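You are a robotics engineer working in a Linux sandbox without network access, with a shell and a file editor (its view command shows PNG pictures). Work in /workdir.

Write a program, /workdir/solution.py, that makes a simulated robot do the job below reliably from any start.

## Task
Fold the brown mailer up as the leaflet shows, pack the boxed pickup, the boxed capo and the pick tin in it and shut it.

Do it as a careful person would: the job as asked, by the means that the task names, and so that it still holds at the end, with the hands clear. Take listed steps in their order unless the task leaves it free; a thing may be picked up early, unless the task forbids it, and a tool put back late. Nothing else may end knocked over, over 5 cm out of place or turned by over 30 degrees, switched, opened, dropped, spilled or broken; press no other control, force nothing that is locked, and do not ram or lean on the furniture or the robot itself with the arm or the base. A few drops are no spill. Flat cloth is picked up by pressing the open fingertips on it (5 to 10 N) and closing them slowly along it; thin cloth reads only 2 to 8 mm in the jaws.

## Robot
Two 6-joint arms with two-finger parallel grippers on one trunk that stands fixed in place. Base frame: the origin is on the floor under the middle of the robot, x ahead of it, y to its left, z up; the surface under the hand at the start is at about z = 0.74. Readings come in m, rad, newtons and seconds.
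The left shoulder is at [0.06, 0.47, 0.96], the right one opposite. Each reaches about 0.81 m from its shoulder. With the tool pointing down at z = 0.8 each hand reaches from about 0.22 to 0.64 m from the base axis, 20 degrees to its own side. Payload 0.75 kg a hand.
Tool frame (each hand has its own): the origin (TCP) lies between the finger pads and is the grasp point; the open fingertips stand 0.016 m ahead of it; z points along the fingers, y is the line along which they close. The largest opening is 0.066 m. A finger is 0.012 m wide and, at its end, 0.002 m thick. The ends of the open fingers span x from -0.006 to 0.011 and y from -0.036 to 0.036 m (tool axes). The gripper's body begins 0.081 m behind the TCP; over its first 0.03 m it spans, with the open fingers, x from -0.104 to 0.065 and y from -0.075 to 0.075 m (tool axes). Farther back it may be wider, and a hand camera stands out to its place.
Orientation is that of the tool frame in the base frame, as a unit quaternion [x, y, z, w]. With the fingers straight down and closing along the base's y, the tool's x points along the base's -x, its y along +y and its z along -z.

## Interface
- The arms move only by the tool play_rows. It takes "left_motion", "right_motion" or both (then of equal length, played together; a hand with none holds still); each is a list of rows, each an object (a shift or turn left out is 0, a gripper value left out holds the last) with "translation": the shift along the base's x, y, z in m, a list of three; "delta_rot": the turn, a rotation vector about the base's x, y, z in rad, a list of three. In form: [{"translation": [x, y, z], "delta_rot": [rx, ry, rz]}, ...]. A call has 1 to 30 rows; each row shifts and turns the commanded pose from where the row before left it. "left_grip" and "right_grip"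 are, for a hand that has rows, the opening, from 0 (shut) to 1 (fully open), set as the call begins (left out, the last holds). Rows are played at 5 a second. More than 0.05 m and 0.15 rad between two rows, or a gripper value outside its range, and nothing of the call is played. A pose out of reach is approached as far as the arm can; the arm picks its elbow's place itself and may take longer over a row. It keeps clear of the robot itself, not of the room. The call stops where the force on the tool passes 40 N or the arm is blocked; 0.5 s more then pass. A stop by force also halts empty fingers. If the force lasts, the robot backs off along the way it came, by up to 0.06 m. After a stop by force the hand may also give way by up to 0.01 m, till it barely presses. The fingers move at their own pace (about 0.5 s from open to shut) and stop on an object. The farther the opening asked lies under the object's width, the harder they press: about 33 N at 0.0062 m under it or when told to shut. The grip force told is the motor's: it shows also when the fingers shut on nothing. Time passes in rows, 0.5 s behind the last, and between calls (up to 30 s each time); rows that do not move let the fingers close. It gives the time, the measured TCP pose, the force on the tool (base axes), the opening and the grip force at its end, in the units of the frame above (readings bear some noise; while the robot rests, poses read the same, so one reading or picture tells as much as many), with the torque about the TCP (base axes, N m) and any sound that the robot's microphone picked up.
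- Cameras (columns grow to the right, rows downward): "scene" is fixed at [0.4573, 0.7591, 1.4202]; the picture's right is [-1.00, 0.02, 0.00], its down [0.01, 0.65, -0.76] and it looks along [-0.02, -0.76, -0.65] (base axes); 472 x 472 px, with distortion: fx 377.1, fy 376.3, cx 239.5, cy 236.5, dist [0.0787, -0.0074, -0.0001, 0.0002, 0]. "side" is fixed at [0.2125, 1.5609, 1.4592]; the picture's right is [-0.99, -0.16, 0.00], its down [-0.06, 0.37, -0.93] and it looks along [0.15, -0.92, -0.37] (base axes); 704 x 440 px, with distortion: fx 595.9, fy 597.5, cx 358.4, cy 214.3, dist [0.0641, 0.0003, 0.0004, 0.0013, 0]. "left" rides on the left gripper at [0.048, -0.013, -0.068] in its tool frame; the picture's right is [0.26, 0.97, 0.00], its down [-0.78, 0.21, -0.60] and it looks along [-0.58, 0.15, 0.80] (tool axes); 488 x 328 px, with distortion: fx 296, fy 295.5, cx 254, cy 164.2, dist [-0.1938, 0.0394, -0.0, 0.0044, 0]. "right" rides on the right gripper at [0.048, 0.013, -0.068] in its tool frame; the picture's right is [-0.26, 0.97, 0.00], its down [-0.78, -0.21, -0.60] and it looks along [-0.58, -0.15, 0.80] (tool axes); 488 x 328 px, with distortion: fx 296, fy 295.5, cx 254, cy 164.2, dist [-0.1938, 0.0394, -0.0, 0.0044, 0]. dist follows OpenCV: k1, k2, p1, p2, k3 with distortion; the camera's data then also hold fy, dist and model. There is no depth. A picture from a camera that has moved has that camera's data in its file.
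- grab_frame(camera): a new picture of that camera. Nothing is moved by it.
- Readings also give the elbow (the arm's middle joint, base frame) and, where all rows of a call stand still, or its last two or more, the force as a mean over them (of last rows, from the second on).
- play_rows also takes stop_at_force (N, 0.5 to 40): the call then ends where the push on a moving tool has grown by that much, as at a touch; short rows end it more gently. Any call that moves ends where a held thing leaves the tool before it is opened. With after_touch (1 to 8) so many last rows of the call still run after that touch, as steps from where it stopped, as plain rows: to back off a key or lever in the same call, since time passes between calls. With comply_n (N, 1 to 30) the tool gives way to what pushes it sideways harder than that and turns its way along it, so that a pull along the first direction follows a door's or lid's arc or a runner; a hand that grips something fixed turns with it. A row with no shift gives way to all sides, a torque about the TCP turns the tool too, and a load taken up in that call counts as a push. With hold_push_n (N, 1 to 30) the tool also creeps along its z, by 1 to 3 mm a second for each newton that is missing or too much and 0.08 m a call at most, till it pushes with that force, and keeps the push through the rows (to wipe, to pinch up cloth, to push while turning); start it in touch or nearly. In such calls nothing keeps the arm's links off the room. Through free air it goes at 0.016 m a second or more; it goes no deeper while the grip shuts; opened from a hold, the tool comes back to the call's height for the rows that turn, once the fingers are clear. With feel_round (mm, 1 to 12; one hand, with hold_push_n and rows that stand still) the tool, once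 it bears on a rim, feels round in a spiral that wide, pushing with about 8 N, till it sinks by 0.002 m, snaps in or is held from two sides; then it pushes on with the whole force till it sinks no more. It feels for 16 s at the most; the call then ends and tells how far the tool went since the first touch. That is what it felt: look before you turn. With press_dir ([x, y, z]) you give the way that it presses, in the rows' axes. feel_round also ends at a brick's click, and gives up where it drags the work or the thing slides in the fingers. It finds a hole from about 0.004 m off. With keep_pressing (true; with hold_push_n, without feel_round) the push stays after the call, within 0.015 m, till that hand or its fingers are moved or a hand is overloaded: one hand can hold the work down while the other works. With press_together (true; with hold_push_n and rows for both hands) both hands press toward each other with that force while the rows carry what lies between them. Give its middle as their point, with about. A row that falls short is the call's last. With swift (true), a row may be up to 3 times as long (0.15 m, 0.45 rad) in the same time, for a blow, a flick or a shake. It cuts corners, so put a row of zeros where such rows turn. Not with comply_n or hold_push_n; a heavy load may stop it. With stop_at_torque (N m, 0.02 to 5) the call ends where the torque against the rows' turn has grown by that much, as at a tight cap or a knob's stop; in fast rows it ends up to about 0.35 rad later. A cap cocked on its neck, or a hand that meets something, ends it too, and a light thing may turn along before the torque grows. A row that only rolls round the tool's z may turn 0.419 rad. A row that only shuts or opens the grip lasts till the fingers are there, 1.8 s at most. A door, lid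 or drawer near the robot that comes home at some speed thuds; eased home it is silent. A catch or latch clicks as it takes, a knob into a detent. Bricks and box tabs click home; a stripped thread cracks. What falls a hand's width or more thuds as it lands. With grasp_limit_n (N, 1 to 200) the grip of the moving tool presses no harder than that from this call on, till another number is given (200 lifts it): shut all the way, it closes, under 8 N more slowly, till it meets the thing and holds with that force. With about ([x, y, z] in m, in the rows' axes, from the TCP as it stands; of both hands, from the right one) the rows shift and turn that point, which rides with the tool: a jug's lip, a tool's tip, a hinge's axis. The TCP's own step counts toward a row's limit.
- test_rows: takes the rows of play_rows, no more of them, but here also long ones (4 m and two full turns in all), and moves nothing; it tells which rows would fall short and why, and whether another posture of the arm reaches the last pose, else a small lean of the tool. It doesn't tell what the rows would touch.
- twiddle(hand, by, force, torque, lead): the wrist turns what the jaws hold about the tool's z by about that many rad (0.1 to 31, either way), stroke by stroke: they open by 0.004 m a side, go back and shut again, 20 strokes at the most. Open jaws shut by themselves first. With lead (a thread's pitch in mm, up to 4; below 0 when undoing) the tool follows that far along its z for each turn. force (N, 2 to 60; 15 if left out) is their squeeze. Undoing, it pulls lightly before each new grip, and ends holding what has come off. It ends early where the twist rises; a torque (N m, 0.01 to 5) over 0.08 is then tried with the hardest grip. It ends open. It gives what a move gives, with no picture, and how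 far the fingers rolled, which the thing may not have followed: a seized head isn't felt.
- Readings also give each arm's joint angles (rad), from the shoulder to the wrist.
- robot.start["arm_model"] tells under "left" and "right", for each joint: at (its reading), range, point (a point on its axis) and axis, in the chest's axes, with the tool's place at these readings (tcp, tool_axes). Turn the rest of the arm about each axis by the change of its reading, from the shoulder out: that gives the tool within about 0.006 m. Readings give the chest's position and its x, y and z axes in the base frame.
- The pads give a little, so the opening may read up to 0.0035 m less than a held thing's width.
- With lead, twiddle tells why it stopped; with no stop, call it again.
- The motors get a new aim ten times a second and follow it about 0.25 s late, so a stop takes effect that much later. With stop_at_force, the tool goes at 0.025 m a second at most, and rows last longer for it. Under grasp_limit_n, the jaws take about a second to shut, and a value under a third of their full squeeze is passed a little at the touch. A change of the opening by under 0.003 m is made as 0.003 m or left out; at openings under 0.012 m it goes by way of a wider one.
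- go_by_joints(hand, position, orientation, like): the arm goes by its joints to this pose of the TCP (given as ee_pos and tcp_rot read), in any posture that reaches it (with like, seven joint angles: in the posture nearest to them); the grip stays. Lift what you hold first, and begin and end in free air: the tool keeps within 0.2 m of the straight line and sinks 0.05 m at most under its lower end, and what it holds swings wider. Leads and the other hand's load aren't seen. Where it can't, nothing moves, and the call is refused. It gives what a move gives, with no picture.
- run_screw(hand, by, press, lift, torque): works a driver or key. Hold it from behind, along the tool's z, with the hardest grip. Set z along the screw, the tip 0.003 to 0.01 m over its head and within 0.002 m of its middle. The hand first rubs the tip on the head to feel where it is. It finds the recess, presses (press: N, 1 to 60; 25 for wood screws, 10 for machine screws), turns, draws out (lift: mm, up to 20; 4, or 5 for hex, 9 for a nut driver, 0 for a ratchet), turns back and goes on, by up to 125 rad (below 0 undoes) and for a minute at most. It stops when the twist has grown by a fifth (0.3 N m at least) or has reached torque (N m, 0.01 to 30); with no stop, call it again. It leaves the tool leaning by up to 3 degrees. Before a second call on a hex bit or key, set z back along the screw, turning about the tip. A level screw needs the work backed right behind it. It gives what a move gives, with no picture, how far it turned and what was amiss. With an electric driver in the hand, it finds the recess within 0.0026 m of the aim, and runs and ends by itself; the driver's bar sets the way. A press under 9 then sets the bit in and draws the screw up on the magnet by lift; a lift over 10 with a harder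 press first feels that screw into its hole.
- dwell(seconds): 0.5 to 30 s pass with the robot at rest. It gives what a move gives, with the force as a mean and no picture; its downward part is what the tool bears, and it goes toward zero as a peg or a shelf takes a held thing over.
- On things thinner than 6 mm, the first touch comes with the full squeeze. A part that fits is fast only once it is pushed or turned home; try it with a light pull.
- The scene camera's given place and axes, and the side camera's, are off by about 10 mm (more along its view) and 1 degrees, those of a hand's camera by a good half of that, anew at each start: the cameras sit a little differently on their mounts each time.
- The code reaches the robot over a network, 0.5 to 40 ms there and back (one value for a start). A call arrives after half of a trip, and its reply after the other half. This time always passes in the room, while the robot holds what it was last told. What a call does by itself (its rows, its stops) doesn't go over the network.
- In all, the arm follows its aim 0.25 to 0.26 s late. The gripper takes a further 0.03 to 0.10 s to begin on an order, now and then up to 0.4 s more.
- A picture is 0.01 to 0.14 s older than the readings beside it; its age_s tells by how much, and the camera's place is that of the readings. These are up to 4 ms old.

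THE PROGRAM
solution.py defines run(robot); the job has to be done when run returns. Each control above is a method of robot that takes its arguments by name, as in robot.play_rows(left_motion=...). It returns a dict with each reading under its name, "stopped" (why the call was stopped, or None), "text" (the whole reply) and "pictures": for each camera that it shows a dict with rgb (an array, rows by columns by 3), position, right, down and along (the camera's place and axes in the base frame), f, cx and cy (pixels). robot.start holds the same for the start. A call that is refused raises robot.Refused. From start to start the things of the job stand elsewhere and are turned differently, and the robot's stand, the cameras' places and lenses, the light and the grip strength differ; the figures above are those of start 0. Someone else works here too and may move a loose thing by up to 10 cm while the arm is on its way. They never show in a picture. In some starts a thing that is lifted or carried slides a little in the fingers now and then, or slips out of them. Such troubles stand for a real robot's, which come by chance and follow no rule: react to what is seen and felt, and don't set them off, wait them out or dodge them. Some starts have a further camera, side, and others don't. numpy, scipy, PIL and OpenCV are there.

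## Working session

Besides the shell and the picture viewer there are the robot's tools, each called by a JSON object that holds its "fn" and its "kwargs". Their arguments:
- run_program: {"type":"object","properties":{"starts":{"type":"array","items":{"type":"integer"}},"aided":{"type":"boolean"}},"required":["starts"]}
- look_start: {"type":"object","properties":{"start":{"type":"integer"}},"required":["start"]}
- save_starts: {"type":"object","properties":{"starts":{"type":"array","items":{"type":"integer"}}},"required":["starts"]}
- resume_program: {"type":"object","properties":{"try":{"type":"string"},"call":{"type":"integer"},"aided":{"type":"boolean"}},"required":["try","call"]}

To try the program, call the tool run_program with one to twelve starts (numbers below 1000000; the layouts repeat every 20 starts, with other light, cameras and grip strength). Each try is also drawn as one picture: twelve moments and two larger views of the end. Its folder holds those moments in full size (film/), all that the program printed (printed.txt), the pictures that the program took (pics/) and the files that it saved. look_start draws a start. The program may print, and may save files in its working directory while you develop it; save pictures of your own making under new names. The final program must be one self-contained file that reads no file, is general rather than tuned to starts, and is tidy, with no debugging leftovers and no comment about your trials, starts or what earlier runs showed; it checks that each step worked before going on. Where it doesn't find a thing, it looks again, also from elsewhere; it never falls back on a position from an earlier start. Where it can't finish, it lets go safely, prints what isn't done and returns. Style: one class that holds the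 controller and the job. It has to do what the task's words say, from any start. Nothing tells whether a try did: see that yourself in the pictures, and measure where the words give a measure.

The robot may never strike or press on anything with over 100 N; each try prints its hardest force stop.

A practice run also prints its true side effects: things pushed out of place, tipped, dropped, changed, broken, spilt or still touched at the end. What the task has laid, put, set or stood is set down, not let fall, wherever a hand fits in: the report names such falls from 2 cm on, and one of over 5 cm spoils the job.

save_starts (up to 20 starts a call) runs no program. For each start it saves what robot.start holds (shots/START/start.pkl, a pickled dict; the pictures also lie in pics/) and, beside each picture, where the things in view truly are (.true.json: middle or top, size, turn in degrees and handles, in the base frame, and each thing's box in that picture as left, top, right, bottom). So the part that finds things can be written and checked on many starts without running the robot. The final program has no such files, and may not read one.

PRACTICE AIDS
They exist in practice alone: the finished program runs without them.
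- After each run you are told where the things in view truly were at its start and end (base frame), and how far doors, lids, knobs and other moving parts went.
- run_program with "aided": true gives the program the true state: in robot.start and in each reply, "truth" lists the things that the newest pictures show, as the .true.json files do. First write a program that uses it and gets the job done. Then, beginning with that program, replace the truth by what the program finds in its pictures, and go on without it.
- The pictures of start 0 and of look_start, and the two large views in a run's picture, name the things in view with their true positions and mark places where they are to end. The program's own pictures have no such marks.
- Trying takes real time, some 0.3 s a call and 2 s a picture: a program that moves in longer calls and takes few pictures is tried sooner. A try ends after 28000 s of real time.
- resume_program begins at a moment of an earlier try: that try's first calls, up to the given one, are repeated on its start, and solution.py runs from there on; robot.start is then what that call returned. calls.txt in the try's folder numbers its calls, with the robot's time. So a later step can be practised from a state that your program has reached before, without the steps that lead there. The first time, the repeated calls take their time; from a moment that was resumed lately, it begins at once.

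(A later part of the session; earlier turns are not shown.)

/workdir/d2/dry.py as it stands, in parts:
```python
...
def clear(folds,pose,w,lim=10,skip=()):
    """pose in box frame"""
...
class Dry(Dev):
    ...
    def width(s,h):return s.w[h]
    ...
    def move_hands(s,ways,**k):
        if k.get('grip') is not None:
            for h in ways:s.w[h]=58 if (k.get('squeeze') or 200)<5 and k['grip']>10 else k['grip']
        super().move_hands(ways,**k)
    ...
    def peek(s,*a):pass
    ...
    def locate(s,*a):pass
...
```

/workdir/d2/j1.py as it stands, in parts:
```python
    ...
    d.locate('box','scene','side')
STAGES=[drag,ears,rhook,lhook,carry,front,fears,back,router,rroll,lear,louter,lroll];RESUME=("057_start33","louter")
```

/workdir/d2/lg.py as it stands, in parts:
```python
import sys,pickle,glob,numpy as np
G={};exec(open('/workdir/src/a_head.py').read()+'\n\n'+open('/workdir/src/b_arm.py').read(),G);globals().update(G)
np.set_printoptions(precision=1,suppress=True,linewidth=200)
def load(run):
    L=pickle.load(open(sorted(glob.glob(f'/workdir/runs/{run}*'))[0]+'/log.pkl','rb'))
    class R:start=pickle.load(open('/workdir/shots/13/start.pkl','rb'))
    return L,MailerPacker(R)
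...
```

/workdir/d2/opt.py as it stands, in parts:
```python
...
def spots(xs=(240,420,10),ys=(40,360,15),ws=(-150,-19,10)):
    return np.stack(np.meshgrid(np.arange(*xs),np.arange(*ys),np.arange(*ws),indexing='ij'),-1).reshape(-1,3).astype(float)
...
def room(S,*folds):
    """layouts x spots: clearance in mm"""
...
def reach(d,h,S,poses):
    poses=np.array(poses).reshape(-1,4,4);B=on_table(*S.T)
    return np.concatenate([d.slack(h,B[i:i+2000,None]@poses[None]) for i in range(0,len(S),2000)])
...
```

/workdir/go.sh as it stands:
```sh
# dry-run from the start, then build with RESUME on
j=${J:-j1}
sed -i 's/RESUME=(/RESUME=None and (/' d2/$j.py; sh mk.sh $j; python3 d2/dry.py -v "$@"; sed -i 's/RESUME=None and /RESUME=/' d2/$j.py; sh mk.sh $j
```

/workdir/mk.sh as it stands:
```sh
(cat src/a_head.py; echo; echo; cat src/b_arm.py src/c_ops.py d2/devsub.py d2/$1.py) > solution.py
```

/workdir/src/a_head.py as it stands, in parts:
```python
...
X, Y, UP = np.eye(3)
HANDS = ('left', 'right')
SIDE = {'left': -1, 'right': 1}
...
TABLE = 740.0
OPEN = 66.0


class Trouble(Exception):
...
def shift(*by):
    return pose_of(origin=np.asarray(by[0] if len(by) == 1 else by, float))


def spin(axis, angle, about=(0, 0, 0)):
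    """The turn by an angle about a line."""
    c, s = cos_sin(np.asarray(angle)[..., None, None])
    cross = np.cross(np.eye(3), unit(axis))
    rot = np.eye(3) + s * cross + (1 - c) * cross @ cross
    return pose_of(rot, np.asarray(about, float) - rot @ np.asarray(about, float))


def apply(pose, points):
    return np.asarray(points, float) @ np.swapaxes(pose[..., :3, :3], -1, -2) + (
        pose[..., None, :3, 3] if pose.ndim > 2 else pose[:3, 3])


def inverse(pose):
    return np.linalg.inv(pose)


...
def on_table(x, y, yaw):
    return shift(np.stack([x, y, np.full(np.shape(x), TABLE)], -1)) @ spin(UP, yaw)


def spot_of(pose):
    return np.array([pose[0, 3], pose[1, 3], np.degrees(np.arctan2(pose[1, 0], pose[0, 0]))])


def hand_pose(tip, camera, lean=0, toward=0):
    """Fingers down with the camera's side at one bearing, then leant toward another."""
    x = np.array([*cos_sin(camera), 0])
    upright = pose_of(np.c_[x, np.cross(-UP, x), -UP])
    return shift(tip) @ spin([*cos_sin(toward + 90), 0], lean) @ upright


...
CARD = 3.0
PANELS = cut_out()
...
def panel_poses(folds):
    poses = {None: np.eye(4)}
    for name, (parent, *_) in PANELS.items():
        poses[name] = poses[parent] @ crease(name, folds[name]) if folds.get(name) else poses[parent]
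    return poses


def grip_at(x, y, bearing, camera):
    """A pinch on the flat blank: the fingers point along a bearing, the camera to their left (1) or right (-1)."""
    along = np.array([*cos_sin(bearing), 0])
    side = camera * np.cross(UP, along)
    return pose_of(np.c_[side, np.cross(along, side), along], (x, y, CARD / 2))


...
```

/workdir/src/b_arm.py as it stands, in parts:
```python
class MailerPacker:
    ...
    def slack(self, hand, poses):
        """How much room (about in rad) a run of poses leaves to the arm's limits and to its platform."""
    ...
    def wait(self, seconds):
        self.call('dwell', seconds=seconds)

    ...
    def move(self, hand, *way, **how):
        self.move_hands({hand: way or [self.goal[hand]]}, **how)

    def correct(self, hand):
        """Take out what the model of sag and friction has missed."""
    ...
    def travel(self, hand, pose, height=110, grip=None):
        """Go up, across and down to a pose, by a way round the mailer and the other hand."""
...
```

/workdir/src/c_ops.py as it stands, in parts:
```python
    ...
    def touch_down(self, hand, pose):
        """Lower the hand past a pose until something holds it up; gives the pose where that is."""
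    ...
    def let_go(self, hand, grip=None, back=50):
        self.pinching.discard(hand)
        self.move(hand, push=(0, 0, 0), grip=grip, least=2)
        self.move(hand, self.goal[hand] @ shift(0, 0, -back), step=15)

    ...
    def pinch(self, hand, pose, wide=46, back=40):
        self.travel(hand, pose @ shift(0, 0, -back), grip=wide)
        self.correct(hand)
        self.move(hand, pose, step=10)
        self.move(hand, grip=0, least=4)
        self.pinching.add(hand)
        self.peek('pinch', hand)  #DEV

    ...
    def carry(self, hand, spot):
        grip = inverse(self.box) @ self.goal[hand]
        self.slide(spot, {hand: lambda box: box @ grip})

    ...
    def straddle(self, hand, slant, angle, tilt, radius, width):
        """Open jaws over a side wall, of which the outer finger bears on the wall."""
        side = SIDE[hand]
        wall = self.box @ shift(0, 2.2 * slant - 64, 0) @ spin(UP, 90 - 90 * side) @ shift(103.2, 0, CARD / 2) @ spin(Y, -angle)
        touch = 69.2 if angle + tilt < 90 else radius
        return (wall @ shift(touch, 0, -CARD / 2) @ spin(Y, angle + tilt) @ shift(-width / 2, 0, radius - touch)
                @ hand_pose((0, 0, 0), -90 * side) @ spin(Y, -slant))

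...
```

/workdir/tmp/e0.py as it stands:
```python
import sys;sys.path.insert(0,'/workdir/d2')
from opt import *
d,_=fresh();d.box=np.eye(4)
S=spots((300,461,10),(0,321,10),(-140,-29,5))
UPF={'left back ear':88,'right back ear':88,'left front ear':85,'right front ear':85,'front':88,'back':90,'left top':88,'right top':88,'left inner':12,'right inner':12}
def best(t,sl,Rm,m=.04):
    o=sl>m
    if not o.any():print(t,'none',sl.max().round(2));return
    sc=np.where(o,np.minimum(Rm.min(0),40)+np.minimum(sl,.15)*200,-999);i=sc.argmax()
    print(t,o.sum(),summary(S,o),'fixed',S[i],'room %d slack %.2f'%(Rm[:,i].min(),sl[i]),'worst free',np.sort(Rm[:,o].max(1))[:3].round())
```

```bash
cd /workdir; python3 - <<'E'
import json,glob
for n in (0,13):
  seen=set()
  for f in glob.glob(f'/workdir/shots/{n}/pics/*.true.json'):
    for t in json.load(open(f))['things']:
        if t['name'] in('boxed pickup','boxed capo','pick tin','red goods board') and t['name'] not in seen:seen.add(t['name']);print({k:v for k,v in t.items() if k!='box'})
E
cat > tmp/e24.py <<'E'
exec(open('/workdir/tmp/e0.py').read())
S=spots((260,461,10),(-20,221,10),(-120,1,10))
F0={k:90 for k in PANELS if k not in('floor','lid','tuck') and 'wing' not in k}
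Rm=room(S,F0);d.folds.update(F0)
hold=reach(d,'right',S,[d.straddle('right',35,90,0,27,10)])
for sg,cam,y in ((0,90,-8),(8,90,0),(15,90,0),(22,90,8),(30,90,18),(25,-90,0),(30,-90,10)):
    P=[shift(x,y,7)@spin(Y,t)@hand_pose((0,0,0),cam,sg,-90) for x,t in((3,0),(53.5,-6),(-50.5,6))]
    cl={}
    for p,w in zip(P,(51,42,48)):
      for z in(0,40,80):
        for k,v in clear(F0,shift(0,0,z)@p,w,14).items():cl[k]=min(v,cl.get(k,99))
    sl=reach(d,'right',S,P+[shift(0,0,85)@p for p in P])
    sc=np.minimum(np.minimum(sl,.15)[None]*200,np.minimum(Rm-10,30));i=sc.argmax(1)
    print(sg,cam,y,cl);print('   ',[(int(sc[n,i[n]]),*S[i[n]].astype(int).tolist()) for n in np.argsort(sc.max(1))[[0,1,2,3,6,12]]])
E
python3 tmp/e24.py
```

```text
{'name': 'boxed pickup', 'centre': [0.353, -0.239, 0.76], 'size': [0.1, 0.045, 0.022], 'yaw': -81.0, 'tilt': 0, 'foot_top_z': [0.749, 0.771]}
{'name': 'boxed capo', 'centre': [0.505, -0.215, 0.758], 'size': [0.085, 0.036, 0.018], 'yaw': -81.0, 'tilt': 0, 'foot_top_z': [0.749, 0.767]}
{'name': 'pick tin', 'centre': [0.429, -0.227, 0.757], 'size': [0.06, 0.042, 0.016], 'yaw': -81.0, 'tilt': 0, 'foot_top_z': [0.749, 0.765]}
{'name': 'red goods board', 'centre': [0.427, -0.228, 0.744], 'size': [0.13, 0.22, 0.009], 'yaw': -81.0, 'tilt': 0, 'foot_top_z': [0.74, 0.749]}
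{'name': 'boxed pickup', 'centre': [0.357, -0.29, 0.76], 'size': [0.1, 0.045, 0.022], 'yaw': -87.0, 'tilt': 0, 'foot_top_z': [0.749, 0.771]}
{'name': 'boxed capo', 'centre': [0.511, -0.283, 0.758], 'size': [0.085, 0.036, 0.018], 'yaw': -87.0, 'tilt': 0, 'foot_top_z': [0.749, 0.767]}
{'name': 'pick tin', 'centre': [0.434, -0.286, 0.757], 'size': [0.06, 0.042, 0.016], 'yaw': -87.0, 'tilt': 0, 'foot_top_z': [0.749, 0.765]}
{'name': 'red goods board', 'centre': [0.432, -0.286, 0.744], 'size': [0.13, 0.22, 0.009], 'yaw': -87.0, 'tilt': 0, 'foot_top_z': [0.74, 0.749]}
0 90 -8 {'cam:L': 9, 'cam:T': 9, 'f+:RFE': 11, 'f+:RBE': 13, 'f+:RO': 14, 'f+:RT': 8, 'f+:RI': 7, 'f-:LFE': 11, 'f-:LBE': 13, 'f-:LO': 14, 'f-:LT': 9, 'f-:LI': 7}
    [(0, 370, 40, -20), (4, 260, 10, -90), (10, 330, 50, -10), (13, 370, 20, 0), (23, 350, 30, -10), (30, 350, -10, -10)]
8 90 0 {'cam:L': 13, 'f+:RFE': 10, 'f+:RBE': 13, 'f+:RO': 13, 'f+:RT': 7, 'f+:RI': 6, 'f-:LFE': 10, 'f-:LBE': 13, 'f-:LO': 13, 'f-:LT': 7, 'f-:LI': 6}
    [(8, 360, 50, 0), (10, 360, 60, -10), (18, 340, 60, -10), (22, 370, 30, 0), (30, 350, 40, -10), (30, 350, -10, -10)]
15 90 0 {'f+:F': 8, 'f-:F': 8, 'f+:RFE': 9, 'f+:RO': 12, 'f+:RT': 7, 'f+:RI': 5, 'f-:LFE': 9, 'f-:LO': 12, 'f-:LT': 7, 'f-:LI': 5}
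    [(19, 340, 90, -10), (24, 370, 70, -10), (27, 350, 80, -10), (30, 350, -20, -20), (30, 350, -20, -20), (30, 350, -10, -20)]
22 90 8 {'f+:F': 5, 'f-:F': 5, 'f+:RFE': 8, 'f+:RO': 11, 'f+:RT': 7, 'f+:RI': 5, 'f-:LFE': 8, 'f-:LO': 11, 'f-:LT': 7, 'f-:LI': 5}
    [(25, 360, 90, -10), (28, 370, 80, -10), (30, 350, -20, -10), (30, 350, -20, -10), (30, 350, -20, -10), (30, 350, -10, -10)]
30 90 18 {'f+:F': 5, 'rail:F': 4, 'f+:RFE': 7, 'f+:RBE': 13, 'rail:RO': 7, 'rail:RT': 5, 'f+:RI': 4, 'f+:RT': 11, 'f-:LFE': 7, 'f-:LBE': 13, 'rail:LO': 7, 'rail:LT': 5, 'f-:LI': 4, 'f-:LT': 11}
    [(30, 350, -20, -10), (30, 350, -20, -10), (30, 350, -10, -10), (30, 370, 80, -10), (30, 350, -20, -10), (30, 350, -10, -10)]
25 -90 0 {'f+:F': 3, 'house:L': 0, 'house:T': 0, 'rail:F': 2, 'f-:RFE': 8, 'f-:RO': 11, 'f-:RT': 7, 'f-:RI': 5, 'f+:LFE': 8, 'f+:LO': 11, 'f+:LT': 7, 'f+:LI': 5}
    [(30, 330, -20, -90), (30, 330, -20, -90), (30, 330, -20, -90), (30, 370, 80, -10), (30, 330, -20, -90), (30, 330, 40, -90)]
30 -90 10 {'cam:F': 0, 'house:L': 1, 'house:T': 1, 'f-:RFE': 8, 'rail:RO': 9, 'f-:RT': 7, 'f-:RI': 4, 'f+:LFE': 8, 'rail:LO': 10, 'f+:LT': 7, 'f+:LI': 4}
    [(30, 320, -20, -90), (30, 320, -20, -90), (30, 320, -20, -90), (30, 370, 80, -10), (30, 320, -20, -90), (30, 330, 40, -80)]
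```

```bash
cd /workdir; cat >> src/c_ops.py <<'E'

    def hold_wall(self, hand):
        self.pinch(hand, self.straddle(hand, 30, 90, 0, 42, 10), wide=44, back=55)

    # ---- packing

    def goods_grip(self, item):
        """Of the two slanted grips on a thing that lies at a pose, the one that the arm reaches better."""
        grips = [item @ hand_pose((0, 0, 7), camera, PACK_SLANT, camera + 180) for camera in (0, 180)]
        return max(grips, key=lambda grip: self.slack('right', np.array([grip, shift(90 * UP) @ grip])))

    def pick(self, item):
        grip = self.goods_grip(item)
        self.travel('right', shift(35 * UP) @ grip, grip=OPEN)
        self.correct('right')
        self.move('right', grip, step=8)
        self.move('right', grip=0, squeeze=14, least=6)
        self.pinching.add('right')
        self.peek('picked', 'right')  #DEV

    def place(self, x):
        pose = self.box @ shift(x, 1, CARD + 7) @ spin(Y, -x / 9) @ hand_pose((0, 0, 0), 90, PACK_SLANT, -90)
        self.travel('right', shift(85 * UP) @ pose, height=115)
        self.correct('right')
        self.peek('over', 'right')  #DEV
        self.move('right', shift(6 * UP) @ pose, step=10)
        self.move('right', self.touch_down('right', pose))
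        self.move('right', shift(6 * self.box[:3, 1]) @ self.goal['right'], step=3)
        self.pinching.discard('right')
        self.move('right', grip=self.width('right') + 8, least=2)
        self.peek('placed', 'right')  #DEV
        self.move('right', shift(85 * UP) @ self.goal['right'], step=12)
E
python3 - <<'E'
s=open('/workdir/src/a_head.py').read()
s=s.replace("OPEN = 66.0\n","OPEN = 66.0\nPACK_SLANT = 19\n");open('/workdir/src/a_head.py','w').write(s)
s=open('/workdir/d2/j1.py').read()
s=s.replace("STAGES=[","""def item(d,n):
    t=d.truth[n];return shift(0,0,9)@on_table(t['centre'][0]*1000,t['centre'][1]*1000,t['yaw'])
def goods(d):
    d.hold_wall('right');d.carry('right',np.array([358,92,-12]));d.let_go('right',30,70);d.locate()
    for n,x in(('boxed pickup',3),('boxed capo',53.5),('pick tin',-50.5)):
        d.pick(item(d,n));d.place(x);d.locate('in','right','scene');print(n,spot_of(inverse(d.box)@item(d,n)).round(),d.truth[n]['centre'][2],d.truth[n]['tilt'])
STAGES=[""").replace("lroll];","lroll,goods];").replace('("057_start33","louter")','("058_start33","lroll")')
open('/workdir/d2/j1.py','w').write(s)
s=open('/workdir/d2/dry.py').read()
s=s.replace("k['grip']>10 else k['grip']","k['grip']>10 else 42 if k.get('squeeze')==14 else k['grip']");open('/workdir/d2/dry.py','w').write(s)
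E
sh go.sh goods
```

```text
boxed pickup [  78. -374.  -75.] 0.76 0
boxed capo [ 228. -335.  -75.] 0.758 0
pick tin [ 153. -354.  -75.] 0.757 0
goods:50 hold_wall r   house:T=9 f-:RFE=0 f+:RBE=0 f-:RO=0 f+:RT=0 f+:RI=0
goods:50 let_go r   house:T=9 f-:RFE=8 f-:RO=10
goods:52 place r   f+:RI=1 f+:RT=3 f-:F=9 f+:RFE=6 f+:RBE=10 f+:RO=8 f-:LI=4 f+:F=9 f-:LT=5 f-:LFE=9
calls 444
```

```bash
cd /workdir; sed -i 's/self.straddle(hand, 30, 90, 0, 42, 10)/self.straddle(hand, 33, 90, 0, 42, 10)/; s/spin(Y, -x \/ 9)/spin(Y, -x \/ 7)/' src/c_ops.py; sh mk.sh j1
```

```text
(no output)
```

{"fn": "resume_program", "kwargs": {"try": "058_start33", "call": 498, "aided": true}}

```text
start 33: the program ran to its end; ended at 804 s after 71 calls; force stops 0; side effects: none; picture: runs/059_start33/film.png
truly, at the start (base frame, m): brown mailer middle [0.318, 0.037, 0.741], turned -68.0 degrees; boxed pickup middle [0.357, -0.29, 0.76], turned -87.0 degrees; brown mailer inside top [0.321, 0.038, 0.743], turned -68.0 degrees; boxed capo middle [0.511, -0.283, 0.758], turned -87.0 degrees; pick tin middle [0.434, -0.286, 0.757], turned -87.0 degrees; brown mailer back wall middle [0.407, 0.073, 0.741], turned to -0.0 degrees (shut 90.0, open 0.0); brown mailer front wall middle [0.229, 0.001, 0.741], turned to 0.0 degrees (shut 90.0, open 0.0); brown mailer right outer wall middle [0.369, -0.091, 0.741], turned to 0.0 degrees (shut 90.0, open 0.0); brown mailer right back ear middle [0.453, -0.046, 0.741], turned to 0.0 degrees (shut 90.0, open 0.0); brown mailer left back ear middle [0.358, 0.19, 0.741], turned to 0.0 degrees (shut 90.0, open 0.0); brown mailer left outer wall middle [0.266, 0.165, 0.741], turned to 0.0 degrees (shut 90.0, open 0.0); brown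 mailer lid middle [0.495, 0.108, 0.741], turned to -0.0 degrees (shut 90.0, open 0.0); brown mailer right wall top middle [0.383, -0.126, 0.741], turned to 0.0 degrees (shut 90.0, open 0.0); brown mailer right front ear middle [0.277, -0.117, 0.741], turned to -0.0 degrees (shut 90.0, open 0.0); red goods board middle [0.432, -0.287, 0.744], turned -87.0 degrees; brown mailer left front ear middle [0.182, 0.12, 0.741], turned to -0.0 degrees (shut 90.0, open 0.0)
truly, at the end (base frame, m): brown mailer middle [0.371, 0.089, 0.741], turned -10.0 degrees; boxed pickup middle [0.369, 0.096, 0.754], turned -103.0 degrees; brown mailer inside top [0.372, 0.093, 0.743], turned -10.0 degrees; boxed capo middle [0.428, 0.084, 0.752], turned -102.0 degrees; pick tin middle [0.316, 0.098, 0.751], turned -91.0 degrees; brown mailer left wall top middle [0.273, 0.108, 0.811], turned to 80.6 degrees (shut 90.0, open 0.0); brown mailer lid middle [0.383, 0.15, 0.87], turned to -0.4 degrees (shut 90.0, open 0.0); brown mailer left lid wing middle [0.267, 0.172, 0.871], turned to 0.0 degrees (shut 90.0, open 0.0); brown mailer left inner wall middle [0.277, 0.107, 0.778], turned to 98.7 degrees (shut 90.0, open 0.0); brown mailer left outer wall middle [0.27, 0.108, 0.776], turned to 89.7 degrees (shut 90.0, open 0.0); brown mailer left front ear middle [0.267, 0.074, 0.775], turned to 89.6 degrees (shut 90.0, open 0.0); brown mailer left back ear middle [0.279, 0.141, 0.775], turned to 89.6 degrees (shut 90.0, open 0.0); brown mailer front wall middle [0.36, 0.028, 0.776], turned to 89.4 degrees (shut 90.0, open 0.0); brown mailer back wall middle [0.383, 0.15, 0.776], turned to 89.9 degrees (shut 90.0, open 0.0); brown mailer tuck flap middle [0.383, 0.151, 0.961], turned to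 0.1 degrees (shut 90.0, open 0.0); brown mailer right wall top middle [0.47, 0.071, 0.811], turned to 86.4 degrees (shut 90.0, open 0.0)
truly, parts that move: brown mailer back wall turns from 90 (shut) to 0 (open) degrees: -0 at the start, -0 to 90 on the way, 89.9 at the end; brown mailer front wall turns from 90 (shut) to 0 (open) degrees: 0 at the start, 0 to 89.4 on the way, 89.4 at the end; brown mailer right outer wall turns from 90 (shut) to 0 (open) degrees: 0 at the start, 0 to 90.3 on the way, 89.6 at the end; brown mailer right back ear turns from 90 (shut) to 0 (open) degrees: 0 at the start, 0 to 0 on the way, 0 at the end; brown mailer left back ear turns from 90 (shut) to 0 (open) degrees: 0 at the start, 0 to 90 on the way, 89.6 at the end; brown mailer left outer wall turns from 90 (shut) to 0 (open) degrees: 0 at the start, 0 to 90.4 on the way, 89.7 at the end; brown mailer lid turns from 90 (shut) to 0 (open) degrees: -0 at the start, -0.5 to -0 on the way, -0.4 at the end; brown mailer right wall top turns from 90 (shut) to 0 (open) degrees: 0 at the start, 0 to 86.4 on the way, 86.4 at the end
504 pinch: box[0. 0. 0.]  w8.4 e[ 2.  6. -2.]
508 at: box[ 9. -8. -1.] 
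515 picked: box[ 0. -0.  0.]  w44.8 e[ 2. -3. -3.]
519 over: box[ 0. -0.  0.]  w44.8 e[ 0. -2. -3.]
527 placed: box[1. 7. 0.]  w52.8 e[ 1. -1. -1.]
530 in: box[1. 7. 0.]  w52.8 e[-0. -2. -1.]
boxed pickup [  5.   1. -88.] 0.754 0
536 picked: box[0. 0. 0.]  w35.6 e[ 2.  1. -4.]
540 over: box[0. 0. 0.]  w35.6 e[-3. -1. -5.]
546 placed: box[ 2. -1.  3.]  w43.4 e[ 2. -1. -2.]
549 in: box[ 2. -1.  3.]  w43.6 e[-2.  1. -3.]
boxed capo [ 56.   5. -92.] 0.752 0
555 picked: box[ 0.  0. -0.]  w41.2 e[ 2.  2. -4.]
559 over: box[ 0.  0. -0.]  w41.2 e[-1. -4. -5.]
565 placed: box[ 1.  2. -0.]  w49.2 e[ 0. -0.  1.]
568 in: box[ 1.  2. -0.]  w49.2 e[-1. -2. -3.]
pick tin [-56.  -1. -81.] 0.751 0
CHECK goods 569 t=804 [371.  89. -10.] B=90 F=89 RO=90 RBE=90 LBE=90 LO=90 RT=86 RFE=90 LFE=90 LI=99 LT=81 RI=93
```

```bash
cd /workdir; cat >> src/c_ops.py <<'E'

    # ---- shutting

    def wing_pusher(self, hand, angle, slant=28):
        """Open jaws beside the standing lid, of which the front finger bears on a wing."""
        side = SIDE[hand]
        point = apply(panel_poses({**self.folds, hand + ' wing': angle})[hand + ' wing'], (133 * side, 195, -1))
        return self.box @ hand_pose(point + (0, OPEN / 2, 0), 90 - 90 * side, 90 - slant, 90 - 90 * side)

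    def fold_wing(self, hand):
        """Push a wing round with one finger, then squeeze it toward the lid, so that it comes to rest just past square."""
        sweep = [self.wing_pusher(hand, angle) for angle in np.linspace(-25, 120, 14)]
        self.travel(hand, sweep[0], height=170, grip=OPEN)
        self.correct(hand)
        self.move(hand, *sweep[1:], step=6)
        self.peek('swept', hand)  #DEV
        for width, deeper in ((44, 7), (26, 12), (14, 15)):
            self.move(hand, shift(-deeper * SIDE[hand] * self.box[:3, 0]) @ sweep[-1], grip=width, step=3)
        self.peek('top', hand)  #DEV
        self.wait(8)
        self.move(hand, *sweep[:7:-1], sweep[8] @ shift(0, 0, -45), grip=OPEN, step=8)
        self.folds[hand + ' wing'] = 95
        self.peek('free', hand)  #DEV

    def tuck_pusher(self, lid, tuck, radius=38):
        point = apply(panel_poses({**self.folds, 'lid': lid, 'tuck': tuck})['tuck'], (0, 250.2 + radius, -3))
        return self.box @ hand_pose(point, -90, 33, -90)

    def shut(self, hand):
        rest = self.folds['tuck']
        self.travel(hand, self.tuck_pusher(0, rest - 20), height=250, grip=0)
        self.correct(hand)
        for lid, tuck in ((0, rest), (10, 80), (20, 90), (30, 100), (40, 108), (50, 114), (58, 115), (65, 114), (71, 110), (77, 104)):
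            self.move(hand, self.tuck_pusher(lid, tuck), step=5)
            self.folds.update(lid=lid, tuck=tuck)
            self.peek(f'{lid},{tuck}', hand)  #DEV
        self.move(hand, self.goal[hand] @ shift(0, 0, -50), step=8)
        self.peek('off', hand, 'side')  #DEV
        self.move(hand, self.box @ hand_pose((0, -45, 135), -90, 15, -90))
        self.move(hand, self.box @ hand_pose((0, -45, 76), -90, 15, -90), step=5)
        self.peek('down', hand)  #DEV
        self.move(hand, push=-10 * UP, least=4)
        self.peek('pressed', hand)  #DEV
        self.wait(10)
        self.let_go(hand)
        self.peek('free', hand, 'side')  #DEV
E
cat > tmp/e25.py <<'E'
exec(open('/workdir/tmp/e0.py').read())
S=spots((300,461,10),(80,241,10),(-120,-29,5))
F0={k:90 for k in PANELS if k not in('floor','lid','tuck') and 'wing' not in k}
Rm=room(S,F0);d.folds.update(F0);allp=[]
for h in HANDS:
    P=[d.wing_pusher(h,a) for a in(-25,40,90,120)];P.append(shift(-15*SIDE[h],0,0)@P[-1]);s=reach(d,h,S,P);best('wing '+h,s,Rm);allp.append(s)
    P=[d.tuck_pusher(*a) for a in((0,42),(30,100),(77,104))];best('shut '+h,reach(d,h,S,P),Rm)
    best('wall '+h,reach(d,h,S,[d.straddle(h,33,90,0,42,10)]),Rm)
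    for b,c in itertools.product((0,20,40,60),(1,-1)):
        g=grip_at(68*SIDE[h],288,-90-(90-b)*SIDE[h],c);A=(0,30,60,90,112)
        P=[panel_poses({**F0,'tuck':a})['tuck']@g for a in A];cl={}
        for a,p in zip(A,P):
            for k,v in clear({**F0,'tuck':a},p,2,15,skip=('tuck',)).items():cl[k]=min(v,cl.get(k,99))
        best(f' tuck {h} {b} {c} {cl}',reach(d,h,S,[P[0]@shift(0,0,-40)]+P),Rm)
best('both',np.minimum(*allp),Rm)
E
sh mk.sh j1; python3 tmp/e25.py
```

```text
wing left 3853 x:300..460 y:80..240 w:-120..-30 fixed [ 300.  130. -105.] room 43 slack 0.62 worst free [137. 143. 148.]
shut left 3734 x:310..460 y:80..240 w:-120..-30 fixed [360. 140. -30.] room 43 slack 0.19 worst free [137. 143. 148.]
wall left 3696 x:300..460 y:80..240 w:-120..-30 fixed [ 310.  130. -110.] room 43 slack 0.17 worst free [137. 143. 148.]
 tuck left 0 1 {'f+:LW': 0, 'f+:L': 13} 3592 x:300..460 y:80..240 w:-120..-50 fixed [ 300.  130. -105.] room 43 slack 0.53 worst free [137. 143. 148.]
 tuck left 0 -1 {'cam:LW': 0, 'f-:LW': 3} none -0.01
 tuck left 20 1 {} 2481 x:300..460 y:80..240 w:-120..-65 fixed [ 300.  130. -105.] room 43 slack 0.38 worst free [137. 143. 145.]
 tuck left 20 -1 {'cam:LW': 12} none -0.03
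 tuck left 40 1 {} 1335 x:300..460 y:80..240 w:-120..-85 fixed [ 300.  170. -105.] room 43 slack 0.17 worst free [134. 138. 140.]
 tuck left 40 -1 {} 9 x:460..460 y:80..160 w:-45..-45 fixed [460. 160. -45.] room 31 slack 0.05 worst free [32. 43. 55.]
 tuck left 60 1 {'rail:F': 10, 'rail:LFE': 2, 'rail:LO': 0, 'rail:LT': 0, 'rail:LI': 1} 224 x:300..460 y:160..240 w:-120..-110 fixed [ 320.  210. -120.] room 44 slack 0.20 worst free [118. 126. 127.]
 tuck left 60 -1 {'rail:F': 5, 'rail:LFE': 0, 'rail:LO': 0, 'rail:LT': 0, 'rail:LI': 1} 182 x:420..460 y:80..240 w:-70..-30 fixed [450. 150. -60.] room 40 slack 0.09 worst free [66. 83. 93.]
wing right 1876 x:300..460 y:80..240 w:-120..-65 fixed [ 300.  130. -100.] room 46 slack 0.27 worst free [134. 138. 145.]
shut right 90 x:310..390 y:80..120 w:-65..-30 fixed [310. 120. -30.] room 19 slack 0.06 worst free [19. 25. 49.]
wall right 2931 x:300..460 y:80..230 w:-120..-30 fixed [310. 140. -80.] room 42 slack 0.15 worst free [ 84. 112. 113.]
 tuck right 0 1 {'cam:RW': 0, 'f+:RW': 3} none -0.46
 tuck right 0 -1 {'f-:RW': 0, 'f-:L': 13} 1385 x:300..460 y:80..240 w:-105..-55 fixed [300. 130. -75.] room 42 slack 0.41 worst free [132. 134. 139.]
 tuck right 20 1 {'cam:RW': 12} none -0.09
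 tuck right 20 -1 {} 266 x:300..460 y:80..200 w:-85..-55 fixed [310. 130. -65.] room 39 slack 0.21 worst free [63. 80. 83.]
 tuck right 40 1 {} 51 x:410..460 y:100..240 w:-120..-110 fixed [ 450.  170. -120.] room 49 slack 0.13 worst free [107. 109. 118.]
 tuck right 40 -1 {} none -0.03
 tuck right 60 1 {'rail:F': 5, 'rail:RFE': 0, 'rail:RO': 0, 'rail:RT': 0, 'rail:RI': 1} 95 x:400..460 y:80..150 w:-120..-100 fixed [ 460.  120. -115.] room 33 slack 0.09 worst free [41. 48. 53.]
 tuck right 60 -1 {'rail:F': 10, 'rail:RFE': 2, 'rail:RO': 0, 'rail:RT': 0, 'rail:RI': 1} none -0.23
both 1730 x:300..460 y:80..240 w:-115..-65 fixed [ 300.  130. -100.] room 46 slack 0.27 worst free [131. 134. 138.]
```

```bash
cd /workdir; ls; cat mk.sh go.sh; wc -l src/* d2/*; cat src/a_head.py
```

```text
d2
dev
go.sh
mk.sh
pics
runs
shots
solution.py
src
start0
tmp
(cat src/a_head.py; echo; echo; cat src/b_arm.py src/c_ops.py d2/devsub.py d2/$1.py) > solution.py
# dry-run from the start, then build with RESUME on
j=${J:-j1}
sed -i 's/RESUME=(/RESUME=None and (/' d2/$j.py; sh mk.sh $j; python3 d2/dry.py -v "$@"; sed -i 's/RESUME=None and /RESUME=/' d2/$j.py; sh mk.sh $j
  172 src/a_head.py
  245 src/b_arm.py
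  300 src/c_ops.py
   10 d2/ang.py
   65 d2/devsub.py
   80 d2/dry.py
   53 d2/j1.py
   30 d2/j2.py
   13 d2/lg.py
   62 d2/opt.py
   20 d2/sheet.py
   13 d2/tt.py
 1063 total
"""Fold a roll-end mailer from its flat blank, pack three goods in it and shut it.

Lengths are in mm and angles in degrees, but joint angles in rad. A pose is a 4 x 4 matrix; a hand's
pose has the tool's axes and its origin between the fingertips. The mailer's frame lies on the table
under the middle of its floor, with y toward the lid.
"""
import re

import cv2
import numpy as np
from scipy.spatial import cKDTree
from scipy.spatial.transform import Rotation

X, Y, UP = np.eye(3)
HANDS = ('left', 'right')
SIDE = {'left': -1, 'right': 1}
OTHER = {'left': 'right', 'right': 'left'}
TABLE = 740.0
OPEN = 66.0
PACK_SLANT = 19


class Trouble(Exception):
    """A step did not work."""


def unit(v):
    v = np.asarray(v, float)
    return v / np.linalg.norm(v, axis=-1, keepdims=True)


def cos_sin(angle):
    return np.cos(np.radians(angle)), np.sin(np.radians(angle))


def pose_of(rot=np.eye(3), origin=(0, 0, 0)):
    shape = np.broadcast_shapes(np.shape(rot)[:-2], np.shape(origin)[:-1])
    pose = np.zeros(shape + (4, 4))
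    pose[..., :3, :3], pose[..., :3, 3], pose[..., 3, 3] = rot, origin, 1
    return pose


def shift(*by):
    return pose_of(origin=np.asarray(by[0] if len(by) == 1 else by, float))


def spin(axis, angle, about=(0, 0, 0)):
    """The turn by an angle about a line."""
    c, s = cos_sin(np.asarray(angle)[..., None, None])
    cross = np.cross(np.eye(3), unit(axis))
    rot = np.eye(3) + s * cross + (1 - c) * cross @ cross
    return pose_of(rot, np.asarray(about, float) - rot @ np.asarray(about, float))


def apply(pose, points):
    return np.asarray(points, float) @ np.swapaxes(pose[..., :3, :3], -1, -2) + (
        pose[..., None, :3, 3] if pose.ndim > 2 else pose[:3, 3])


def inverse(pose):
    return np.linalg.inv(pose)


def turn_between(a, b):
    return Rotation.from_matrix(b[:3, :3] @ a[:3, :3].T).as_rotvec()


def blend(a, b, part):
    rot = Rotation.from_rotvec(turn_between(a, b) * part).as_matrix() @ a[:3, :3]
    return pose_of(rot, a[:3, 3] + part * (b[:3, 3] - a[:3, 3]))


def on_table(x, y, yaw):
    return shift(np.stack([x, y, np.full(np.shape(x), TABLE)], -1)) @ spin(UP, yaw)


def spot_of(pose):
    return np.array([pose[0, 3], pose[1, 3], np.degrees(np.arctan2(pose[1, 0], pose[0, 0]))])


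def hand_pose(tip, camera, lean=0, toward=0):
    """Fingers down with the camera's side at one bearing, then leant toward another."""
    x = np.array([*cos_sin(camera), 0])
    upright = pose_of(np.c_[x, np.cross(-UP, x), -UP])
    return shift(tip) @ spin([*cos_sin(toward + 90), 0], lean) @ upright


# The blank: for each panel its parent, a point of its crease, the way it points and its outline.
def oblong(x0, x1, y0, y1):
    return [(x0, y0), (x1, y0), (x1, y1), (x0, y1)]


def cut_out():
    ear = [(100, 64.3), (153.5, 64.3), (158.5, 69), (158.5, 113), (133, 126), (100, 128.3)]
    wing = [(92.8, 133), (102, 134.5), (112, 138.7), (122, 145.5), (132, 155.5), (143, 169), (153, 183.5),
            (153, 222.3), (92.8, 243.5)]
    panels = {
        'floor': (None, (0, 0), (0, 1), oblong(-103.2, 103.2, -61.6, 61.6)),
        'front': ('floor', (0, -61.6), (0, -1), oblong(-100, 100, -130.7, -61.6)),
        'back': ('floor', (0, 61.6), (0, 1), oblong(-100, 100, 61.6, 130.5)),
        'lid': ('back', (0, 130.5), (0, 1), oblong(-92.8, 92.8, 130.5, 250.2)),
        'tuck': ('lid', (0, 250.2), (0, 1), [(-88.5, 250.2), (88.5, 250.2), (88.5, 300), (85, 308.5), (76, 312.3),
                                             (-76, 312.3), (-85, 308.5), (-88.5, 300)])}
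    for name, side in SIDE.items():
        for part, parent, crease, outline in (
                ('front ear', 'front', 100, np.multiply(ear, (1, -1))), ('back ear', 'back', 100, ear),
                ('wing', 'lid', 92.8, wing), ('outer', 'floor', 103.2, oblong(103.2, 172.4, -62.3, 62.3)),
                ('top', name + ' outer', 172.4, oblong(172.4, 179.1, -55.5, 55.5)),
                ('inner', name + ' top', 179.1, oblong(179.1, 244.5, -55.5, 55.5))):
            panels[f'{name} {part}'] = parent, (side * crease, 0), (side, 0), np.multiply(outline, (side, 1))
    return panels


def grid(low, high, step):
    axes = [np.linspace(a, b, int(np.ceil((b - a) / step)) + 1) for a, b in zip(low, high)]
    return np.stack(np.meshgrid(*axes), -1).reshape(-1, len(axes))


def fill(outline):
    """Points spread over a panel."""
    outline = np.array(outline, np.float32)
    inside = [p for p in grid(outline.min(0), outline.max(0), 9) if cv2.pointPolygonTest(outline, p, True) > -2]
    return np.c_[inside, np.full(len(inside), CARD / 2)]


CARD = 3.0
PANELS = cut_out()
PANEL_POINTS = {name: fill(panel[3]) for name, panel in PANELS.items()}


def crease(name, angle):
    """What folding a panel by an angle does to it, in the axes of the flat blank."""
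    _, point, way, _ = PANELS[name]
    return spin(np.cross([*way, 0], UP), angle, [*point, CARD / 2])


def panel_poses(folds):
    poses = {None: np.eye(4)}
    for name, (parent, *_) in PANELS.items():
        poses[name] = poses[parent] @ crease(name, folds[name]) if folds.get(name) else poses[parent]
    return poses


def grip_at(x, y, bearing, camera):
    """A pinch on the flat blank: the fingers point along a bearing, the camera to their left (1) or right (-1)."""
    along = np.array([*cos_sin(bearing), 0])
    side = camera * np.cross(UP, along)
    return pose_of(np.c_[side, np.cross(along, side), along], (x, y, CARD / 2))


# The arms: waist, shoulder, elbow, forearm roll, wrist pitch and wrist roll.
TCP_TO_TIP = shift(2.5, 0, 16)
WRIST_TO_TOOL = np.array([[0, 0, 1.0], [0, 1, 0], [-1, 0, 0]])
JOINT_STIFFNESS = np.array([75, 265, 227, 14, 37, 14.0]) * 1000
JOINT_SAG = np.array([0, 0.042, 0.021, 0.07, 0.055, 0]) / 1000
JOINT_FRICTION = np.array([0.0028, 0, 0.0073, 0.0027, 0.0034, 0.003])
SHOULDER_FRICTION = 0.03 / 1000
BEYOND_REACH = -0.1
PLATFORM_EDGE, PLATFORM_TOP = 180, 833
GRIPPER_BLOCKS = np.array([((-27, -76, -118), (23, 76, -91)), ((35, -34, -108), (60, 34, -84)),
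                           ((-118, -30, -153), (-27, 30, -106)), ((-35, -35, -246), (30, 35, -118))], float)
GRIPPER_CORNERS = np.array([(x, y, z) for block in GRIPPER_BLOCKS
                            for x in block[:, 0] for y in block[:, 1] for z in block[:, 2]])

GRIPPER_BODY = np.vstack([grid(*block, 18) for block in GRIPPER_BLOCKS])
CLEARANCE = 24


def gripper_points(width):
    fingers = [(x * (6 + back / 3), side * (width / 2 + outer * back * 0.3), -back)
               for back in range(0, 73, 12) for x in (-1, 1) for side in (-1, 1) for outer in (0, 1)]
    return np.vstack([GRIPPER_BODY, fingers])
```

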